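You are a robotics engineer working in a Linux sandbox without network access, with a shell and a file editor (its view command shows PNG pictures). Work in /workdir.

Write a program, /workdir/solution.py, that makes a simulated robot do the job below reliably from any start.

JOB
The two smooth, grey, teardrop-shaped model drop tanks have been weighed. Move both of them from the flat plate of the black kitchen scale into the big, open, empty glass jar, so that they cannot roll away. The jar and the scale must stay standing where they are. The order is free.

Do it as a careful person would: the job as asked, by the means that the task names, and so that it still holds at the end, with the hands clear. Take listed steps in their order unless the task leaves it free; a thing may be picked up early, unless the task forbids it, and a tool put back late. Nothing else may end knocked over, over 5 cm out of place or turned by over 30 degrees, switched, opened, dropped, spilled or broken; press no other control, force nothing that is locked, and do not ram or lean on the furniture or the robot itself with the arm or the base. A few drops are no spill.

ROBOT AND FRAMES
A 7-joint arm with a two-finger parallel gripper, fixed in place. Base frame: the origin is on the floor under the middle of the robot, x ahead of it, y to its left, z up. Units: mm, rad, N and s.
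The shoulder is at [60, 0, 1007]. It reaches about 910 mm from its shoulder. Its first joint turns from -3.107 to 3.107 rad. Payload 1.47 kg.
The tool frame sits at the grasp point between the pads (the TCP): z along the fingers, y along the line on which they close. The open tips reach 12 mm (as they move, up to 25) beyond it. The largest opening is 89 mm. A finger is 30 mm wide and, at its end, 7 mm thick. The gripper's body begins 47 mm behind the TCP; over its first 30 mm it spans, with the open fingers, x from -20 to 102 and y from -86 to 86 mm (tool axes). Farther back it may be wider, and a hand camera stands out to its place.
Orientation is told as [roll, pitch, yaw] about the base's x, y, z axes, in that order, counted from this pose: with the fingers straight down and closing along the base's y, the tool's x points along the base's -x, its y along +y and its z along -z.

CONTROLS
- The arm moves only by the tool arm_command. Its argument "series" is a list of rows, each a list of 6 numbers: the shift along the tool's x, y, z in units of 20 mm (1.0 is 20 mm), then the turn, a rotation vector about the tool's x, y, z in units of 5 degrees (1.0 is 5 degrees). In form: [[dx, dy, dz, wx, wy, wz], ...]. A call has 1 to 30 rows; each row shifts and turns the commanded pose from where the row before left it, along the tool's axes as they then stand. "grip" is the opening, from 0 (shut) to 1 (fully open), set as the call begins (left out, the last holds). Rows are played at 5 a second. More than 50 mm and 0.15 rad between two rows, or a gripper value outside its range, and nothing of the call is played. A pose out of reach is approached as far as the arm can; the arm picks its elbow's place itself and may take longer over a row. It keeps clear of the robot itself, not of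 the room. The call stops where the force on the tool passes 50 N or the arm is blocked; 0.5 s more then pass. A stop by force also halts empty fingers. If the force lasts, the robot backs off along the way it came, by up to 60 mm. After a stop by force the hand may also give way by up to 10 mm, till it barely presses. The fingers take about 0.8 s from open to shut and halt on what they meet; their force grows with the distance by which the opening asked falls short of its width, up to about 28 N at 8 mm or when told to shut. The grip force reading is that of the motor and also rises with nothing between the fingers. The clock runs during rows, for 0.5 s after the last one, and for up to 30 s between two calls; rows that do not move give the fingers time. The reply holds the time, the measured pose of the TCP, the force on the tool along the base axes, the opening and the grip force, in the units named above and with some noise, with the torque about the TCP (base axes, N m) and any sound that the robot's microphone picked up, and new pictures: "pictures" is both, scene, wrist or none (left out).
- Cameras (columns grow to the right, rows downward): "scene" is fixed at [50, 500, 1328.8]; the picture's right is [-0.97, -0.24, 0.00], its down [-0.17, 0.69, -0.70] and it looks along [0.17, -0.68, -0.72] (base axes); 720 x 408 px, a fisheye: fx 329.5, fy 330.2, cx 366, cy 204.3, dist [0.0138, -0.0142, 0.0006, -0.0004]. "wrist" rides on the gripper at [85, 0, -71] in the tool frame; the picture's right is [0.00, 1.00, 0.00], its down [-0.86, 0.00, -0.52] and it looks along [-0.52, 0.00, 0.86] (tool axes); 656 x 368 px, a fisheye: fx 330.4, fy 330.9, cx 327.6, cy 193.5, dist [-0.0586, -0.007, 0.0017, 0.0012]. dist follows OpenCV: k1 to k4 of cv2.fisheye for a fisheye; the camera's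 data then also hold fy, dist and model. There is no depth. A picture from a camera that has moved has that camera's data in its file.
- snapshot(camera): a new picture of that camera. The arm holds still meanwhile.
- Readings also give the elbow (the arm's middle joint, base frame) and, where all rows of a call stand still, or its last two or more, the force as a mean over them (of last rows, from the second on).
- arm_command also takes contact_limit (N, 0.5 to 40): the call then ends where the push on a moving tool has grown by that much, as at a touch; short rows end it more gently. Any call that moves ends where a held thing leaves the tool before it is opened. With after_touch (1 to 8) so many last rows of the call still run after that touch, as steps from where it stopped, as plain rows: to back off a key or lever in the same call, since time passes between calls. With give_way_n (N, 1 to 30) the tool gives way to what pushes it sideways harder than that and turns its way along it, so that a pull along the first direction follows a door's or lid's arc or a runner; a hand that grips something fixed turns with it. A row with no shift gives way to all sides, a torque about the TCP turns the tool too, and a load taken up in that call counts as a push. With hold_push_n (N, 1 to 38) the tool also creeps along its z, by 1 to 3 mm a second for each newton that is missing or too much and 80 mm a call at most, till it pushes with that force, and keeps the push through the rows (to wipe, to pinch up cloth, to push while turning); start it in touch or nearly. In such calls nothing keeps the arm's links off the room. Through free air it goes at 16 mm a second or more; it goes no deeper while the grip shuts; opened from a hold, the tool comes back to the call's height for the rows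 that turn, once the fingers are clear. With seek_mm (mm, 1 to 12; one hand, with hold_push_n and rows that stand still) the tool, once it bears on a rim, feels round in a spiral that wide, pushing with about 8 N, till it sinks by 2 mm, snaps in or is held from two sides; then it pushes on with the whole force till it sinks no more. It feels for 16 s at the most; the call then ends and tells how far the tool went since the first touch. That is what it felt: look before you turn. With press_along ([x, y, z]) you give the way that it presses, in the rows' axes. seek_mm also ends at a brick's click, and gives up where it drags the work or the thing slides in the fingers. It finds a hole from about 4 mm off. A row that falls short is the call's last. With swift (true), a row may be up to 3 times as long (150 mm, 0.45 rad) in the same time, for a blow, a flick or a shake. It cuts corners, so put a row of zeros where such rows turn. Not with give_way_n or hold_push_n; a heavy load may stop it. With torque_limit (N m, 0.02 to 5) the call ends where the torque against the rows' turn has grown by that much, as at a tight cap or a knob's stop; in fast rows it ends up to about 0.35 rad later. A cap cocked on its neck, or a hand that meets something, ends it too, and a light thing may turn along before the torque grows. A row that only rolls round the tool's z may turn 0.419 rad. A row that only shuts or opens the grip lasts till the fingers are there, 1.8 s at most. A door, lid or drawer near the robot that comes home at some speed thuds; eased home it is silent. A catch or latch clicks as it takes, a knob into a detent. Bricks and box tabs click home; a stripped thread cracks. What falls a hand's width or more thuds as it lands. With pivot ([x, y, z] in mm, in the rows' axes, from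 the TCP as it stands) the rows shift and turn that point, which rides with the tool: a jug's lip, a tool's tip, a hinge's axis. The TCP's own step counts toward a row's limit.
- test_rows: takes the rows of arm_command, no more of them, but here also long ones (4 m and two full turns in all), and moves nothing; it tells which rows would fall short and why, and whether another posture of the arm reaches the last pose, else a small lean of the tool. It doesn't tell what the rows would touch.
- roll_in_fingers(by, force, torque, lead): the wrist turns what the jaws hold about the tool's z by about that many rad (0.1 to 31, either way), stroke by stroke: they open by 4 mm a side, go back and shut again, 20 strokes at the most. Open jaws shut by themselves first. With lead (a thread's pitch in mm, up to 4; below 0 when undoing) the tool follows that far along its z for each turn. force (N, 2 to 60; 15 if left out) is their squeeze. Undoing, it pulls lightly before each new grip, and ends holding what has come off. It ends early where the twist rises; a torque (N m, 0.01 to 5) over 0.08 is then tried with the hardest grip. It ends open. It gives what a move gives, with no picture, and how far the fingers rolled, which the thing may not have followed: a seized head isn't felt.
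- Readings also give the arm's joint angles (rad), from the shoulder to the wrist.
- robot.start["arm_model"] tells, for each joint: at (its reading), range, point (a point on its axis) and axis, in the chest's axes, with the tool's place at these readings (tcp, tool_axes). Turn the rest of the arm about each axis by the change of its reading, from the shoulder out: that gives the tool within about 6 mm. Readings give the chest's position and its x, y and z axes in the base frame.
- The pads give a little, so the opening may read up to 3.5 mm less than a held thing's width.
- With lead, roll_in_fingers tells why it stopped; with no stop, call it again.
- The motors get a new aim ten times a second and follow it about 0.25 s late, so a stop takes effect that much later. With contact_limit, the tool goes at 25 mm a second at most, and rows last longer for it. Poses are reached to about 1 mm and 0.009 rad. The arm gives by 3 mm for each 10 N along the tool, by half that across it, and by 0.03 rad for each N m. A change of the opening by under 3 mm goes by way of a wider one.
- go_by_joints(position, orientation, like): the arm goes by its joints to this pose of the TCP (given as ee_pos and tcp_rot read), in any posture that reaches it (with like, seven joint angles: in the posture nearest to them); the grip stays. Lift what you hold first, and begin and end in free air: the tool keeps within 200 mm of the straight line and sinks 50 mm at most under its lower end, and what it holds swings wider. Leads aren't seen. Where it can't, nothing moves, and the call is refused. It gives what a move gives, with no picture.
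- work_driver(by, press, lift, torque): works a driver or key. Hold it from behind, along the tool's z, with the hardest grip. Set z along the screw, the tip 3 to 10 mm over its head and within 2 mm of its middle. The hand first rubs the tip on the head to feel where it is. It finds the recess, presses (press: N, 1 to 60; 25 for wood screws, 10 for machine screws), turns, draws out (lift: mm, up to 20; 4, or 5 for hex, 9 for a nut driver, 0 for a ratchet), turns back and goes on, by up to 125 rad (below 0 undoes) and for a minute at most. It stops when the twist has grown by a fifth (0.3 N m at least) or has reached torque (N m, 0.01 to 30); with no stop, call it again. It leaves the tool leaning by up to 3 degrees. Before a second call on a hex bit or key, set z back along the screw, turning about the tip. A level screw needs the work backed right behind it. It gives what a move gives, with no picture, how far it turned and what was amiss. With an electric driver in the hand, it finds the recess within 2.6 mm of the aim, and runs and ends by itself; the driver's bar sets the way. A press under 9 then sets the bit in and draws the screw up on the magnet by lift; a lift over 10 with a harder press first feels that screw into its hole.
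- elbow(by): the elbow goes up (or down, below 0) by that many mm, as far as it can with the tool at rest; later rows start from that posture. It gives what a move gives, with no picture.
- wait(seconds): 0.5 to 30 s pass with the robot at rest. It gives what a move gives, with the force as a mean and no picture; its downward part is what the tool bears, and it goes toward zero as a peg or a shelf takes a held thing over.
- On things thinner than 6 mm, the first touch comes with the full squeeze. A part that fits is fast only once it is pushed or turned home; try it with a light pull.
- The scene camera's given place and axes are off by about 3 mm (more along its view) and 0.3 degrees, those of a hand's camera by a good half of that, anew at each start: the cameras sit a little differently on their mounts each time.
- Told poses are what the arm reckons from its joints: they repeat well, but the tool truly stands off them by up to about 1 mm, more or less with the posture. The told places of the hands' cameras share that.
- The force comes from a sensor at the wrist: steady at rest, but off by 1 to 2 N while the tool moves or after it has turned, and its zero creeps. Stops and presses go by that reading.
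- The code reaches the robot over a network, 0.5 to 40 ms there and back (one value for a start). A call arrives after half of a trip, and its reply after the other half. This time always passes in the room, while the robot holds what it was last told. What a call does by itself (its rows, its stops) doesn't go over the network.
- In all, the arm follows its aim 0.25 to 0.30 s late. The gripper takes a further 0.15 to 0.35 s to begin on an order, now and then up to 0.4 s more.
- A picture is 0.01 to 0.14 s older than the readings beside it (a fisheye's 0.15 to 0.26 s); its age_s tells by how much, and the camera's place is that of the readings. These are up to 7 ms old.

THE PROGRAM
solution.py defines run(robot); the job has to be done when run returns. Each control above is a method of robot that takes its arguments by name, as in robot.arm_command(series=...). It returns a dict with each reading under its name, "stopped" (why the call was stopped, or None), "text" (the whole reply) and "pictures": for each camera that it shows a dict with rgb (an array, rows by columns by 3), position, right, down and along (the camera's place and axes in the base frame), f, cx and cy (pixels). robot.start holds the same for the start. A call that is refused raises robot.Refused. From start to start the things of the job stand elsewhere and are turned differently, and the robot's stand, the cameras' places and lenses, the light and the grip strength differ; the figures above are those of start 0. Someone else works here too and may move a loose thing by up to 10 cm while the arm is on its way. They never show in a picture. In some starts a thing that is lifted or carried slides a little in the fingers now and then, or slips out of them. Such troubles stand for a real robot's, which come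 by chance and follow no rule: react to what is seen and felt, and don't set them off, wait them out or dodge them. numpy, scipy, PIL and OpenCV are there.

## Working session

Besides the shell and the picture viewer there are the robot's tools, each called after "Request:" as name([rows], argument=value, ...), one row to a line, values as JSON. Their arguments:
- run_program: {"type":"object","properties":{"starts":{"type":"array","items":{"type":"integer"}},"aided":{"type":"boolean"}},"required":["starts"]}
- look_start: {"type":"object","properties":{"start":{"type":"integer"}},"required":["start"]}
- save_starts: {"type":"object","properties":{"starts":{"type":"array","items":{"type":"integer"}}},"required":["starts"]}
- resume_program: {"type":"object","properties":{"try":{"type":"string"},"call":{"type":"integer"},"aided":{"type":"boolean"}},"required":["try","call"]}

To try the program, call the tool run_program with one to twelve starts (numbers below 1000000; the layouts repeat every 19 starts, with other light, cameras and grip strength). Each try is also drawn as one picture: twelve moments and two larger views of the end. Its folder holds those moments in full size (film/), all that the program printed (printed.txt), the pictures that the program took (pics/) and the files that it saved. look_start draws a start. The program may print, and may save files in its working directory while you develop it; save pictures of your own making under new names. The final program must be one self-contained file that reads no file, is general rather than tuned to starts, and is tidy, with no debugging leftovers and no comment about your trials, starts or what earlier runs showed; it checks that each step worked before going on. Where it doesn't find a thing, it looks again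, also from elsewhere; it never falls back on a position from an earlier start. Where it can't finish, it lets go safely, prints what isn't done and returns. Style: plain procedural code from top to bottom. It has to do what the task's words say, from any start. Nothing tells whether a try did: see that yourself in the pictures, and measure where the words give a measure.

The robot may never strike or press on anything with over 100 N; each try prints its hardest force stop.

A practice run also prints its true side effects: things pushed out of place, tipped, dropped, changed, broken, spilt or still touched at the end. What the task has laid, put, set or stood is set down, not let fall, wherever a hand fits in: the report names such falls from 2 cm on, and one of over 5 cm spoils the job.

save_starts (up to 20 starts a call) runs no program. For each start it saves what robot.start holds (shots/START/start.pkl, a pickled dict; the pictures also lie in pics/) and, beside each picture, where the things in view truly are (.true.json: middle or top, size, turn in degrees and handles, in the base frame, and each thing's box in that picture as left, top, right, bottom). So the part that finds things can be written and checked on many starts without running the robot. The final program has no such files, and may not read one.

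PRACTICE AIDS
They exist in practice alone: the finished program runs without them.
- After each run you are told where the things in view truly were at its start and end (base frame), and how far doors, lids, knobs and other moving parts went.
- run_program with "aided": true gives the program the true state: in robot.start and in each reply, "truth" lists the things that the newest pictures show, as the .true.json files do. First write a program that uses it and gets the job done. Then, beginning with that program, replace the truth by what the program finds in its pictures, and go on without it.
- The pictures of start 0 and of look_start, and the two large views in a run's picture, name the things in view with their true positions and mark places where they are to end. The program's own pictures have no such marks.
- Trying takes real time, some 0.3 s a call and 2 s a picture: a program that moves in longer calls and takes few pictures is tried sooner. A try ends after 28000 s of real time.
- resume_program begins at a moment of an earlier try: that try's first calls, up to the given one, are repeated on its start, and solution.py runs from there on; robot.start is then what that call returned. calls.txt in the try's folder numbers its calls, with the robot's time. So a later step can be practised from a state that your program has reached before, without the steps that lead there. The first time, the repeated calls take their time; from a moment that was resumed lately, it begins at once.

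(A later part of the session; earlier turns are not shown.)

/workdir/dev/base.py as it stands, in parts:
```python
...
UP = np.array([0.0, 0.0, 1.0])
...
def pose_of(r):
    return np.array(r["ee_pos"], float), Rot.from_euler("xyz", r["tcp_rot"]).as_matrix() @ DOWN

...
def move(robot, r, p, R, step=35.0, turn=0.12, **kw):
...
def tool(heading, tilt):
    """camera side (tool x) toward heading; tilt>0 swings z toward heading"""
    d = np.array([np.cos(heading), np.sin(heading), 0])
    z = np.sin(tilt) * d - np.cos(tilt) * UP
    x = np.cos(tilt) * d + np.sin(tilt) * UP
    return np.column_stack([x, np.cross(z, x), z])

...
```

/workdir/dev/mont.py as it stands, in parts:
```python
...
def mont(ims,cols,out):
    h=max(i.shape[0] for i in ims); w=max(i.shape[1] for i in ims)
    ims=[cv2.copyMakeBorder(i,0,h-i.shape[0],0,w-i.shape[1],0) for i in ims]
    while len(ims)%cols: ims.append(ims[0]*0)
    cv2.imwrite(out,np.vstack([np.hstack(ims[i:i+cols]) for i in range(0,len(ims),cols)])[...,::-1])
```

View /workdir/pics/a.png

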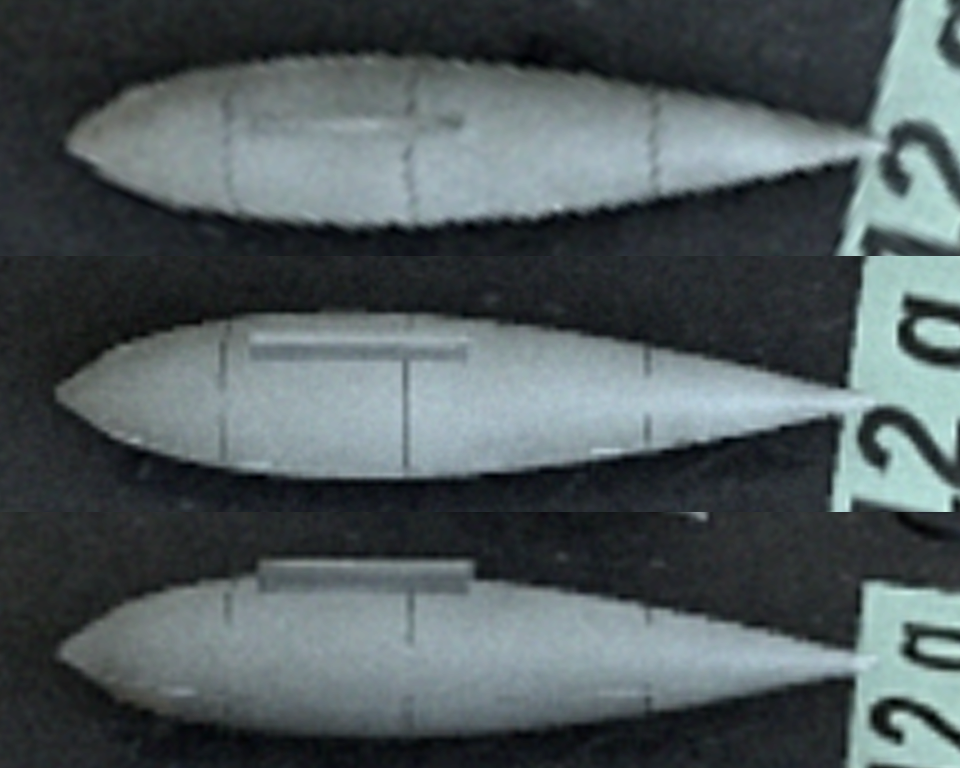

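View /workdir/pics/b.png

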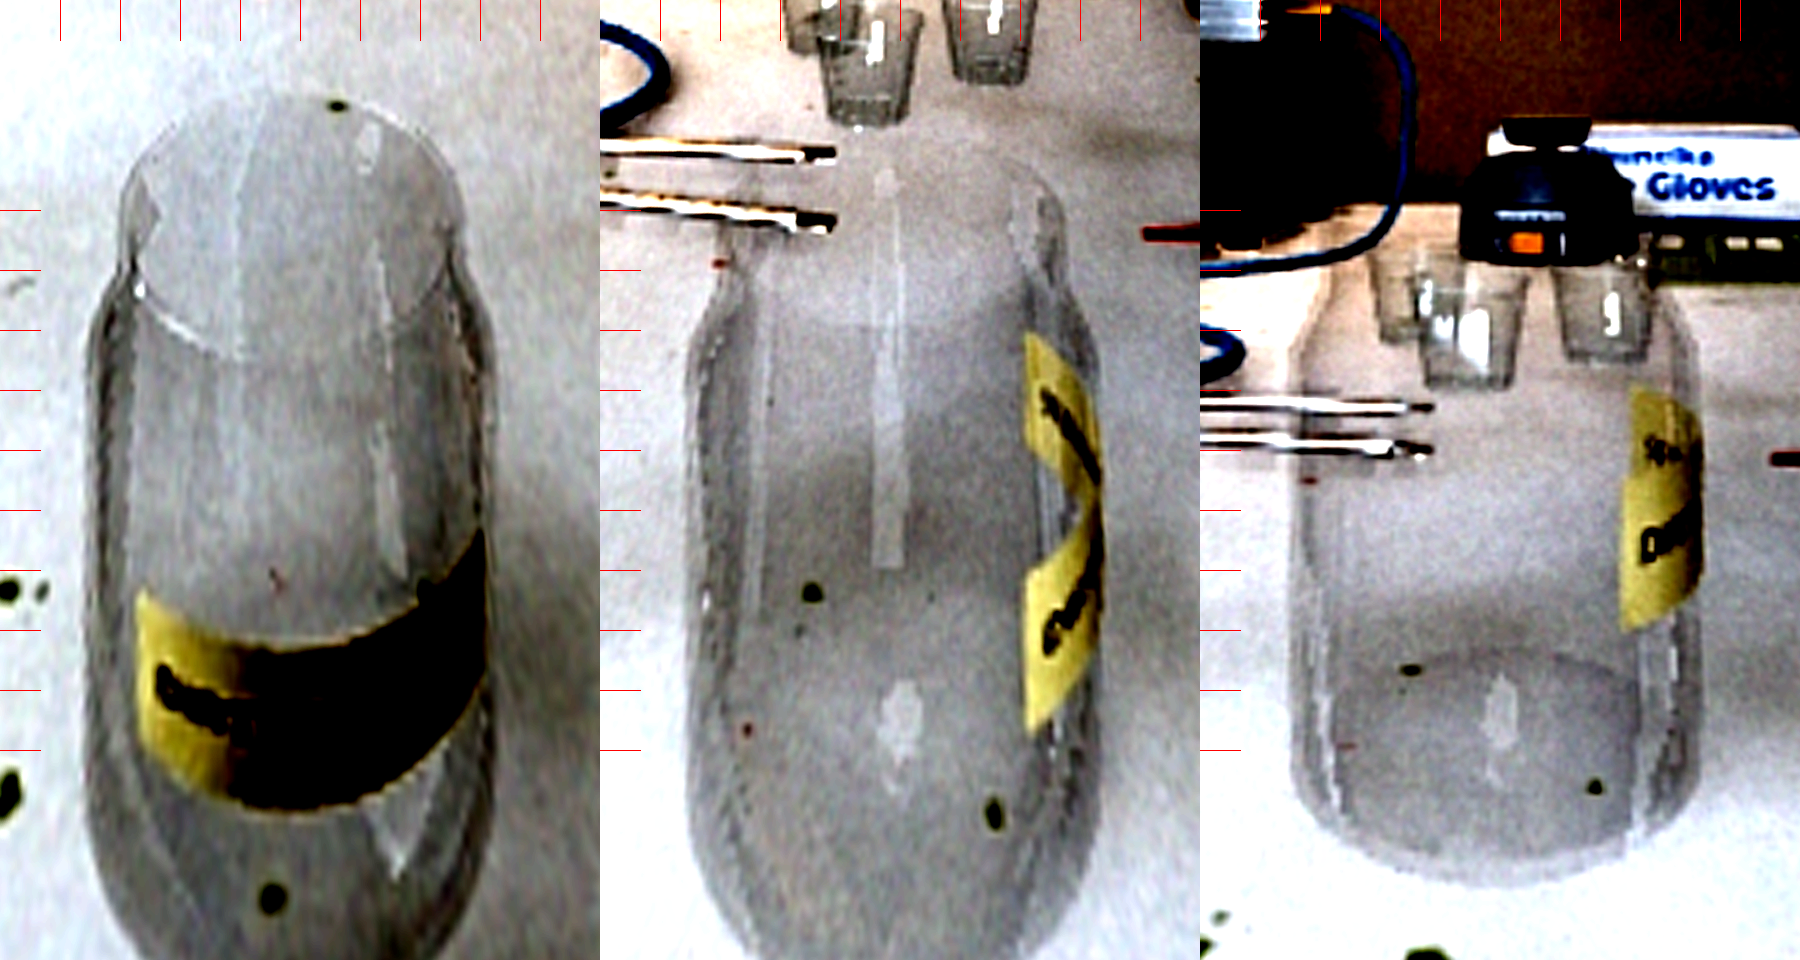

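```bash
cd /workdir; cat dev/base.py - > solution.py <<'EOF'

def tanks(r):
    return [(t["centre"], t["yaw"], t["tilt"], t["foot_top_z"]) for t in r["truth"] if "tank" in t["name"] or "jar" in t["name"]]

def run(robot):
    r = robot.start
    a = np.radians
    jar = np.array([t for t in r["truth"] if "jar" in t["name"]][0]["centre"]); jar[2] = 740
    T = [t for t in r["truth"] if "tank" in t["name"]]
    shots = []
    def snap(name):
        s = robot.arm_command(series=[[0] * 6], pictures="both")
        shots.append((name, s)); print(name, s["ee_pos"], s["width"], s["grip_force"], tanks(s))
        return s
    # reach of the finger corner
    R = tool(a(90), 0); r = move(robot, r, [450, 350, 950], R, grip=0.35)
    for th in (0, 30, 55):
        R = tool(a(60), a(th))
        c = np.array([455, 400, 740.])
        r = move(robot, r, c + 20 * UP - R @ [-15, 0, 25], R)
        r = move(robot, r, c - 8 * UP - R @ [-15, 0, 25], R, step=1, contact_limit=3)
        p, Q = pose_of(r); print("corner", th, p + Q @ [-15, 0, 25], r["text"])
        r = move(robot, r, c + 60 * UP - R @ [-15, 0, 25], R)
    for k, t in enumerate(T):
        th, sb = a(55), (20, 25)[k]
        h = a(t["yaw"] + 180)
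        d = np.array([np.cos(h), np.sin(h), 0])
        B = np.array([*t["centre"][:2], 768]) - d * (51.5 - sb)
        bt = np.array([-15 + 8.5 / np.sin(th), 0, 25])
        R = tool(h, th)
        r = move(robot, r, B + 150 * UP - R @ bt, R, grip=0.35)
        r = move(robot, r, B + 40 * UP - R @ bt, R); snap("pre")
        r = move(robot, r, B - R @ bt, R, step=4, contact_limit=4); snap("at")
        r = robot.arm_command(series=[[0] * 6] * 3, grip=0); snap("shut")
        r = move(robot, r, B + 40 * UP - R @ bt, R, step=10); snap("lift")
        r = move(robot, r, B + 180 * UP - R @ bt, R, step=20)
        h2 = a(150)
        R = tool(h2, th - a(90))
        u = np.array([np.cos(h2), np.sin(h2), 0])
        B = jar - 9 * u + UP * (92 + 103 - sb + 15) + (10 * R[:, 1] if k else 0)
        r = move(robot, r, B - R @ bt, R, step=20, turn=0.08); snap("over")
        B[2] = 740 + (103 - sb + 1 if k == 0 else 92)
        r = move(robot, r, B + 20 * UP - R @ bt, R, step=5, contact_limit=3)
        if not r["stopped"]:
            r = move(robot, r, B - R @ bt, R, step=1, contact_limit=2)
        snap("in")
        p, Q = pose_of(r); print("B", p + Q @ bt - jar)
        r = robot.arm_command(series=[[0] * 6] * 3, grip=(r["width"] + 8) / 89); snap("open")
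        r = move(robot, r, p + UP * 60, R, step=5, contact_limit=4)
        r = move(robot, r, p + UP * 120, tool(h2, 0)); snap("after")
    pickle.dump(shots, open("shots.pkl", "wb"))
EOF
```

```text
(no output)
```

Request:
run_program(starts=[0], aided=true)

```text
start 0: the program ran to its end; ended at 108 s after 51 calls; force stops 0; side effects: none; picture: runs/003_start0/film.png
truly, at the start (base frame, mm): model drop tank middle [549.0, 333.0, 769.0], turned -120.0 degrees; waste jar middle [374.0, 490.0, 786.0], turned 48.0 degrees; model drop tank middle [615.0, 296.0, 769.0], turned -167.0 degrees
truly, at the end (base frame, mm): model drop tank middle [361.0, 495.0, 793.0], turned 164.0 degrees; waste jar middle [373.0, 495.0, 786.0], turned 45.0 degrees; model drop tank middle [389.0, 492.0, 795.0], turned -72.0 degrees; paint stirrer middle [396.0, 686.0, 742.0], turned -47.0 degrees; spare mixing cup middle [502.0, 693.0, 759.0], turned -5.0 degrees; paint stirrer middle [414.0, 718.0, 742.0], turned -41.0 degrees; art brush middle [615.0, 502.0, 745.0], turned -37.0 degrees; kitchen scale middle [580.0, 340.0, 749.0], turned -45.0 degrees; spare mixing cup middle [565.0, 693.0, 759.0], turned 35.0 degrees; spare mixing cup middle [523.0, 764.0, 759.0], turned -45.0 degrees; kitchen scale tare button middle [558.0, 240.0, 759.0], slid to -0.0 (shut 0.0, open 2.0)
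truly, parts that move: kitchen scale tare button slides from 0 (shut) to 2 (open) mm: -0 at the start, -0 to -0 on the way, -0 at the end; airbrush trigger slides from 0 (shut) to 4 (open) mm: -0 at the start, -0 to -0 on the way, -0 at the end
0.916, -0.827, 2.342, 0.042, -0.679, 0.791] 31.2 [0.3, 0.3, -0.6]
at [571.7, 285.6, 786.7] 31.2 0.0 [([382.0, 479.0, 795.0], -67.0, 83, [742.0, 849.0]), ([373.0, 490.0, 786.0], 48.0, 0, [740.0, 832.0]), ([615.0, 296.0, 769.0], -167.0, 1, [757.0, 782.0]), ([725.0, 676.0, 746.0], -45.0, 180, [740.0, 753.0])]
shut [571.7, 285.6, 786.7] 10.4 27.9 [([382.0, 479.0, 795.0], -67.0, 83, [742.0, 849.0]), ([373.0, 490.0, 786.0], 48.0, 0, [740.0, 832.0]), ([615.0, 296.0, 769.0], -166.0, 1, [756.0, 782.0]), ([725.0, 676.0, 746.0], -45.0, 180, [740.0, 753.0])]
move err [-0.1 -0.4  0.1] 0.16 [1.433, 0.787, -0.888, 2.384, 0.012, -0.611, 0.735] 10.4 [-0.1, -0.2, -0.2]
lift [571.8, 285.6, 826.0] 10.4 27.6 [([382.0, 479.0, 795.0], -67.0, 83, [742.0, 849.0]), ([373.0, 490.0, 786.0], 48.0, 0, [740.0, 832.0]), ([615.0, 296.0, 808.0], -166.0, 1, [795.0, 821.0]), ([725.0, 676.0, 746.0], -45.0, 180, [740.0, 753.0])]
move err [-0.9  0.7 -0.4] 0.35 [1.847, 0.429, -1.318, 2.414, 0.044, -0.271, 0.475] 10.4 [0.2, -0.1, -0.5]
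move err [1.1 0.6 0.3] 0.36 [1.74, 0.606, -0.681, 1.518, -0.264, 1.208, -1.368] 10.4 [1.1, -0.4, -1.4]
over [371.8, 503.8, 942.8] 10.4 27.9 [([382.0, 479.0, 795.0], -67.0, 83, [742.0, 849.0]), ([373.0, 490.0, 786.0], 48.0, 0, [740.0, 832.0]), ([387.0, 495.0, 899.0], 10.0, 89, [847.0, 950.0]), ([725.0, 676.0, 746.0], -45.0, 180, [740.0, 753.0])]
move err [ 0.4 -1.2 -0.9] 0.27 [1.733, 0.686, -0.658, 1.618, -0.244, 1.047, -1.312] 10.4 [0.2, -0.2, 0.1]
move err [-0.6 -1.  -0.8] 0.27 [1.723, 0.714, -0.644, 1.63, -0.243, 1.011, -1.293] 10.4 [0.0, -0.2, 0.3]
in [370.4, 502.2, 848.9] 10.4 27.6 [([362.0, 486.0, 793.0], -180.0, 106, [739.0, 847.0]), ([373.0, 490.0, 786.0], 48.0, 0, [740.0, 832.0]), ([386.0, 493.0, 805.0], 11.0, 89, [754.0, 856.0]), ([725.0, 676.0, 746.0], -45.0, 180, [740.0, 753.0])]
B [12.27910971  3.16548407 91.22999172]
open [370.4, 502.4, 849.4] 18.3 0.0 [([361.0, 495.0, 793.0], 164.0, 108, [740.0, 846.0]), ([373.0, 495.0, 786.0], 45.0, 0, [740.0, 832.0]), ([389.0, 492.0, 795.0], -72.0, 84, [742.0, 847.0]), ([725.0, 676.0, 746.0], -45.0, 180, [740.0, 753.0])]
move err [1.  0.  0.7] 0.47 [1.742, 0.637, -0.679, 1.571, -0.243, 1.136, -1.351] 18.3 [0.1, -0.1, -0.4]
move err [-0.4  0.4  0.4] 0.56 [1.407, 0.447, -0.497, 1.499, 0.223, 1.243, -1.738] 18.3 [0.0, 0.4, -0.3]
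after [370.3, 502.4, 969.4] 18.3 0.0 [([361.0, 495.0, 793.0], 164.0, 108, [740.0, 846.0]), ([373.0, 495.0, 786.0], 45.0, 0, [740.0, 832.0]), ([389.0, 492.0, 795.0], -72.0, 84, [742.0, 847.0])]
```

```bash
cd /workdir; cut -c1-210 runs/003_start0/printed.txt | grep -av -e chest -e elbow -e "^joint" -e ^width -e ^grip -e ^clock -e ^ft_ -e ^tcp -e ^ee_| head -48; cat > dev/show.py <<'EOF'
import sys,pickle; from mont import *
S=pickle.load(open(sys.argv[1],'rb'))
idx=[int(i) for i in sys.argv[2].split(',')]
mont([cv2.putText(S[i][1]['pictures']['wrist']['rgb'].copy(),f'{i} {S[i][0]}',(5,25),0,.7,(255,255,0),2) for i in idx],3 if len(idx)>4 else 2,'/workdir/pics/a.png')
EOF
python3 dev/show.py runs/003_start0/shots.pkl 0,2,4,5,7,12,13,14,15
```

```text
move err [ 1.3 -0.1  0.5] 0.24 [1.344, 0.248, -0.675, 1.841, 0.173, 1.115, -0.962] 31.2 [-0.6, -0.5, 1.1]
move err [-0.2  0.  -0.2] 0.26 [1.3, 0.677, -0.579, 1.766, 0.475, 0.84, -0.55] 31.2 [-1.0, -0.5, 0.9]
stopped stopped in row 22: the force on the tool changed by as much as was asked; the commanded pose now lies on the row's line, as far along as the tool got
move err [-0.6  0.   7.8] 0.26 [1.281, 0.71, -0.553, 1.768, 0.494, 0.801, -0.56] 31.2 [0.1, -0.4, 0.5]
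corner 0 [454.51675284 400.0000278  739.77025002] clock: 10.3
wrist_force: [0.1, -0.4, 0.5]
stopped in row 22: the force on the tool changed by as much as was asked; the commanded pose now lies on the row's line, as far along as the tool got
move err [0.2 0.4 0.3] 0.53 [1.295, 0.602, -0.59, 1.745, 0.419, 0.922, -0.52] 31.2 [-0.2, -0.1, 0.2]
move err [0.1 0.6 0.4] 0.21 [0.949, 0.442, -0.068, 2.152, 1.299, 0.106, -1.419] 31.2 [-0.5, 0.1, 0.0]
stopped stopped in row 24: the force on the tool changed by as much as was asked; the commanded pose now lies on the row's line, as far along as the tool got
move err [-0.1 -0.1  8. ] 0.3 [0.899, 0.499, -0.005, 2.114, 1.428, 0.077, -1.557] 31.2 [0.0, -0.1, 0.6]
corner 30 [454.87303074 399.81075016 740.05022951] clock: 18.1
wrist_force: [0.0, -0.1, 0.6]
stopped in row 24: the force on the tool changed by as much as was asked; the commanded pose now lies on the row's line, as far along as the tool got
move err [-0.3 -0.8 -0.2] 0.3 [1.03, 0.333, -0.176, 2.213, 1.047, 0.164, -1.178] 31.2 [0.1, 0.0, 0.0]
move err [1.2 0.5 0.6] 0.41 [0.904, 0.41, -0.169, 2.265, 2.583, 0.559, -2.775] 31.2 [-0.3, 0.1, 0.2]
stopped stopped in row 23: the force on the tool changed by as much as was asked; the commanded pose now lies on the row's line, as far along as the tool got
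move err [ 0.3 -0.5  7.7] 0.37 [0.906, 0.464, -0.175, 2.257, 2.611, 0.593, -2.793] 30.8 [0.0, 0.1, 0.3]
corner 55 [455.22604198 399.49021305 739.65100846] clock: 25.9
wrist_force: [0.0, 0.1, 0.3]
stopped in row 23: the force on the tool changed by as much as was asked; the commanded pose now lies on the row's line, as far along as the tool got
move err [-1.6 -0.5 -0.1] 0.36 [0.909, 0.297, -0.161, 2.285, 2.513, 0.468, -2.7] 31.2 [0.3, -0.1, -0.3]
move err [ 0.6 -0.1  0.4] 0.31 [0.712, 0.037, -0.23, 2.32, 1.766, 0.464, -2.128] 31.2 [0.0, 0.1, -0.4]
move err [ 0.7 -0.5  0.5] 0.27 [0.675, 0.311, -0.236, 2.292, 2.107, 0.623, -2.515] 31.2 [0.0, -0.4, -0.5]
pre [524.6, 290.7, 826.5] 31.2 0.0 [([549.0, 333.0, 769.0], -120.0, 1, [757.0, 782.0]), ([374.0, 490.0, 786.0], 48.0, 0, [740.0, 832.0]), ([615.0, 296.0, 769.0], -167.0, 1, [757.0, 782.0]), ([725.0, 676.0, 746.
move err [-0.1  0.9  0.3] 0.2 [0.67, 0.422, -0.234, 2.269, 2.213, 0.682, -2.618] 31.2 [-0.3, 0.4, -0.3]
at [523.9, 291.2, 786.4] 31.2 0.1 [([549.0, 333.0, 769.0], -120.0, 1, [757.0, 782.0]), ([374.0, 490.0, 786.0], 48.0, 0, [740.0, 832.0]), ([615.0, 296.0, 769.0], -167.0, 1, [757.0, 782.0]), ([725.0, 676.0, 746.0
shut [524.0, 291.2, 786.4] 8.8 27.9 [([549.0, 333.0, 770.0], -121.0, 1, [757.0, 782.0]), ([374.0, 490.0, 786.0], 48.0, 0, [740.0, 832.0]), ([615.0, 296.0, 769.0], -167.0, 1, [757.0, 782.0]), ([725.0, 676.0, 746
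move err [-0.9  0.  -0.6] 0.2 [0.677, 0.311, -0.23, 2.297, 2.124, 0.616, -2.524] 8.8 [0.1, 0.4, -0.6]
lift [523.6, 290.0, 825.5] 8.8 28.1 [([549.0, 332.0, 808.0], -121.0, 1, [796.0, 821.0]), ([374.0, 490.0, 786.0], 48.0, 0, [740.0, 832.0]), ([615.0, 296.0, 769.0], -167.0, 1, [757.0, 782.0]), ([725.0, 676.0, 746
move err [ 0.3  0.1 -0.3] 0.34 [0.684, -0.024, -0.197, 2.318, 1.63, 0.454, -1.991] 8.8 [-0.2, 0.6, -0.2]
move err [1.5 0.3 1.2] 0.31 [1.194, 0.471, 0.054, 1.538, -0.642, 1.33, -1.147] 8.8 [1.1, 0.0, -1.1]
over [367.6, 494.9, 948.5] 8.8 28.0 [([383.0, 487.0, 899.0], -62.0, 89, [847.0, 952.0]), ([374.0, 490.0, 786.0], 48.0, 0, [740.0, 832.0]), ([615.0, 296.0, 769.0], -167.0, 1, [757.0, 782.0]), ([725.0, 676.0, 746
move err [-0.1 -0.8  0.2] 0.39 [1.18, 0.564, 0.054, 1.641, -0.693, 1.164, -1.038] 8.8 [0.2, -0.1, 0.0]
stopped stopped in row 21: the force on the tool changed by as much as was asked; the commanded pose now lies on the row's line, as far along as the tool got
move err [-1.2 -0.3  2.8] 0.22 [1.182, 0.593, 0.054, 1.644, -0.7, 1.143, -1.011] 8.4 [-0.2, -0.1, 0.5]
in [364.9, 494.3, 844.6] 8.4 28.3 [([380.0, 486.0, 796.0], -55.0, 89, [744.0, 848.0]), ([374.0, 490.0, 786.0], 48.0, 0, [740.0, 832.0]), ([615.0, 296.0, 769.0], -167.0, 1, [757.0, 782.0]), ([725.0, 676.0, 746.0
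B [ 6.53849105 -4.79994686 86.7393018 ]
open [364.9, 494.3, 844.6] 16.4 0.0 [([383.0, 479.0, 795.0], -62.0, 83, [742.0, 849.0]), ([373.0, 490.0, 786.0], 48.0, 0, [740.0, 832.0]), ([615.0, 296.0, 769.0], -167.0, 1, [757.0, 782.0]), ([725.0, 676.0, 746
move err [-0.1 -0.3  0.8] 0.29 [1.175, 0.508, 0.072, 1.602, -0.67, 1.248, -1.084] 16.4 [-0.3, 0.7, -0.3]
move err [ 0.2  0.6 -0.2] 0.47 [0.85, 0.387, 0.209, 1.55, -0.089, 1.211, -1.548] 16.4 [-0.5, 0.4, -0.2]
after [364.8, 494.8, 964.4] 16.4 0.0 [([382.0, 479.0, 795.0], -67.0, 83, [742.0, 849.0]), ([373.0, 490.0, 786.0], 48.0, 0, [740.0, 832.0]), ([615.0, 296.0, 769.0], -167.0, 1, [757.0, 782.0])]
move err [-1.  -1.7  0.3] 0.3 [1.719, 0.485, -1.197, 2.431, -0.003, -0.368, 0.56] 31.2 [-1.4, 0.2, 1.0]
move err [-0.   0.7 -0.8] 0.16 [1.443, 0.799, -0.901, 2.382, 0.0, -0.611, 0.757] 31.2 [-2.0, 0.7, 1.7]
pre [571.7, 286.6, 825.6] 31.2 0.1 [([382.0, 479.0, 795.0], -67.0, 83, [742.0, 849.0]), ([373.0, 490.0, 786.0], 48.0, 0, [740.0, 832.0]), ([615.0, 296.0, 769.0], -167.0, 1, [757.0, 782.0]), ([725.0, 676.0, 746.
move err [-0.  -0.2  0.4] 0.16 [1.388, 0.916, -0.827, 2.342, 0.042, -0.679, 0.791] 31.2 [0.3, 0.3, -0.6]
at [571.7, 285.6, 786.7] 31.2 0.0 [([382.0, 479.0, 795.0], -67.0, 83, [742.0, 849.0]), ([373.0, 490.0, 786.0], 48.0, 0, [740.0, 832.0]), ([615.0, 296.0, 769.0], -167.0, 1, [757.0, 782.0]), ([725.0, 676.0, 746.0
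shut [571.7, 285.6, 786.7] 10.4 27.9 [([382.0, 479.0, 795.0], -67.0, 83, [742.0, 849.0]), ([373.0, 490.0, 786.0], 48.0, 0, [740.0, 832.0]), ([615.0, 296.0, 769.0], -166.0, 1, [756.0, 782.0]), ([725.0, 676.0, 74
```

View /workdir/pics/a.png

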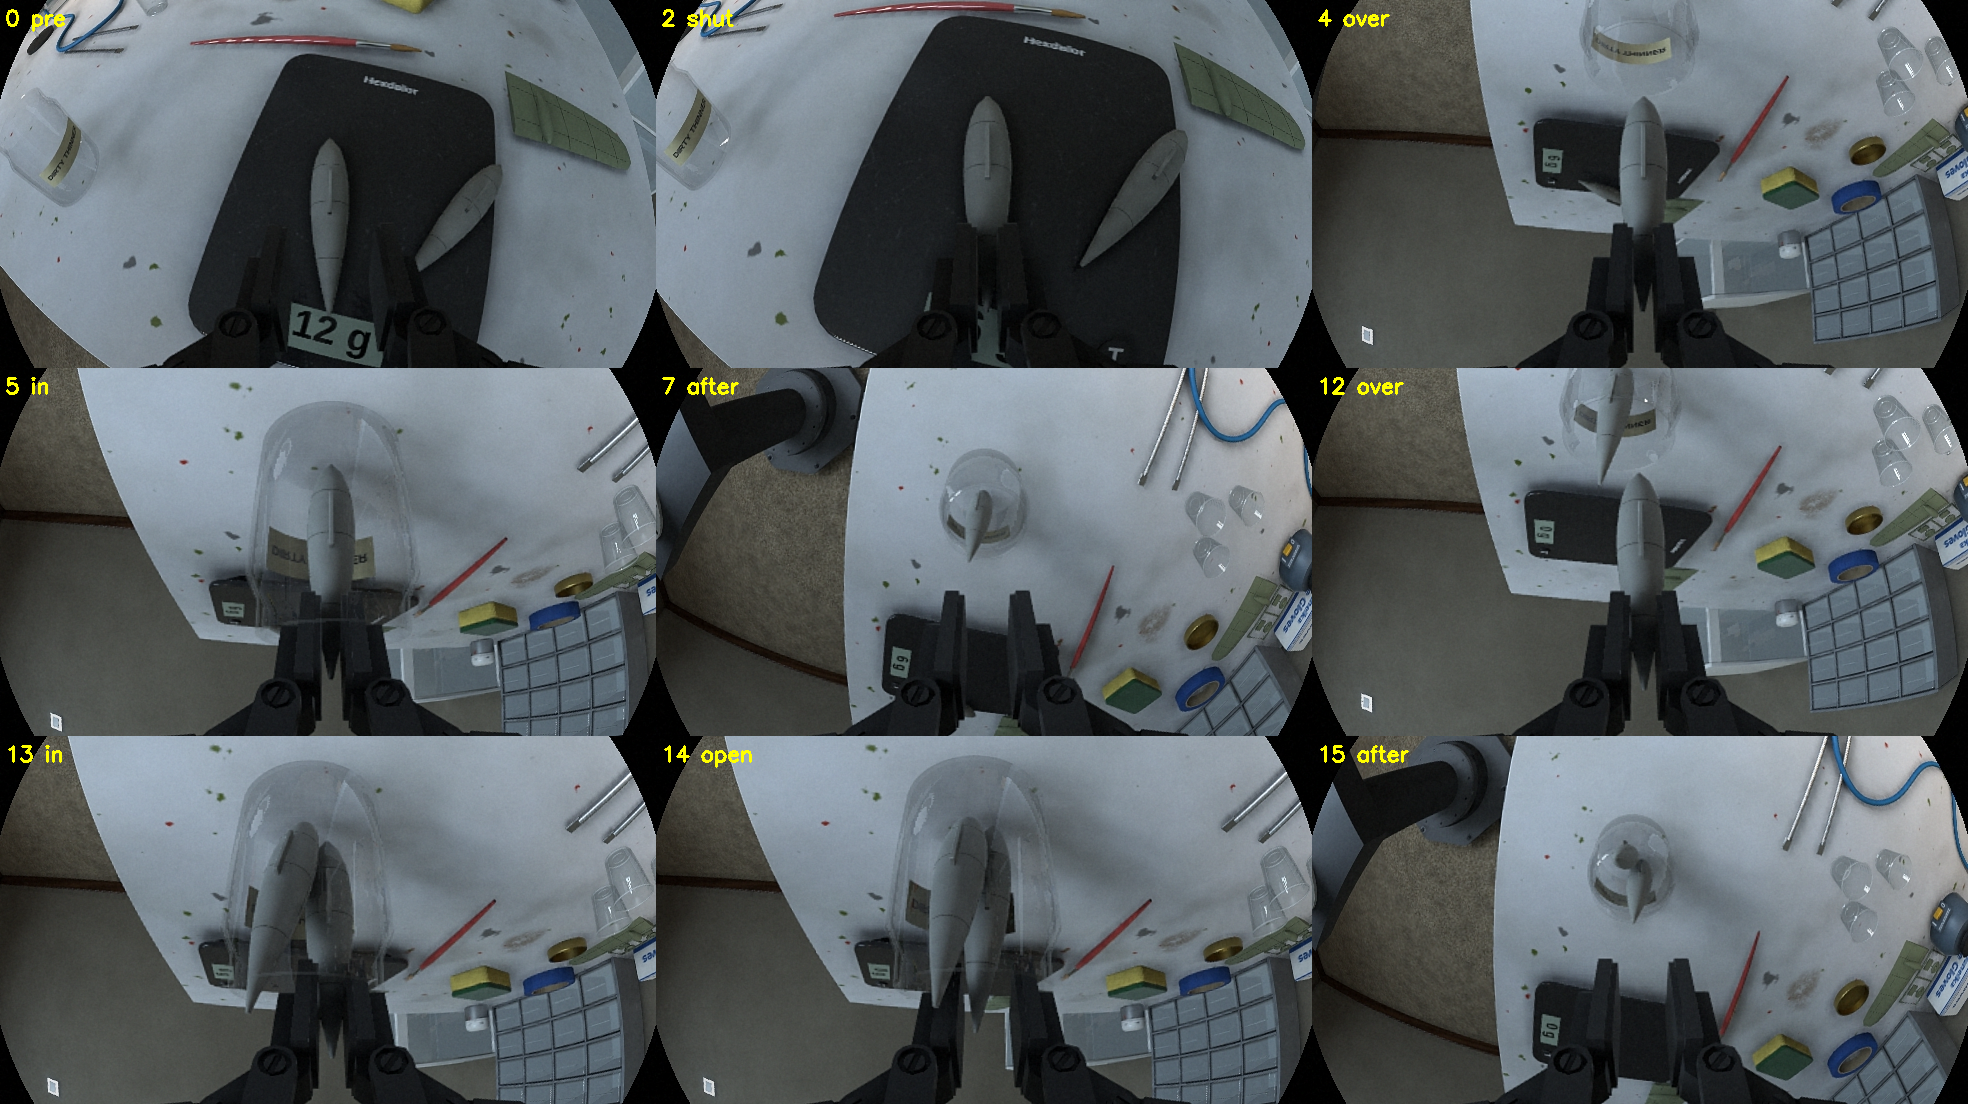

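```bash
cd /workdir; sed -i '/print("move err"/d' dev/base.py; cat dev/base.py - > solution.py <<'EOF'

def run(robot):
    r = robot.start
    a = np.radians
    jar = np.array([t for t in r["truth"] if "jar" in t["name"]][0]["centre"]); jar[2] = 740
    shots = [("start", r)]
    def snap(name):
        s = robot.arm_command(series=[[0] * 6], pictures="wrist")
        shots.append((name, s))
        return s
    r = move(robot, r, [420, 250, 1080], tool(a(110), 0))
    for az in (25, 45, 65):
        p = np.array([60 + 540 * np.cos(a(az)), 540 * np.sin(a(az)), 1010])
        r = move(robot, r, p, tool(a(az), a(31))); snap("survey")
    az = np.arctan2(jar[1], jar[0] - 60)
    R = tool(az + a(120), 0)
    for s in (-70, 70):
        r = move(robot, r, jar + 215 * UP + s * R[:, 1], R, grip=0.1); snap("jar")
    R = tool(az + a(120), a(-35))
    r = move(robot, r, jar + 207 * UP, R); snap("hover")
    r = move(robot, r, jar + 140 * UP, R); snap("low")
    pickle.dump(shots, open("shots.pkl", "wb"))
EOF
```

```text
(no output)
```

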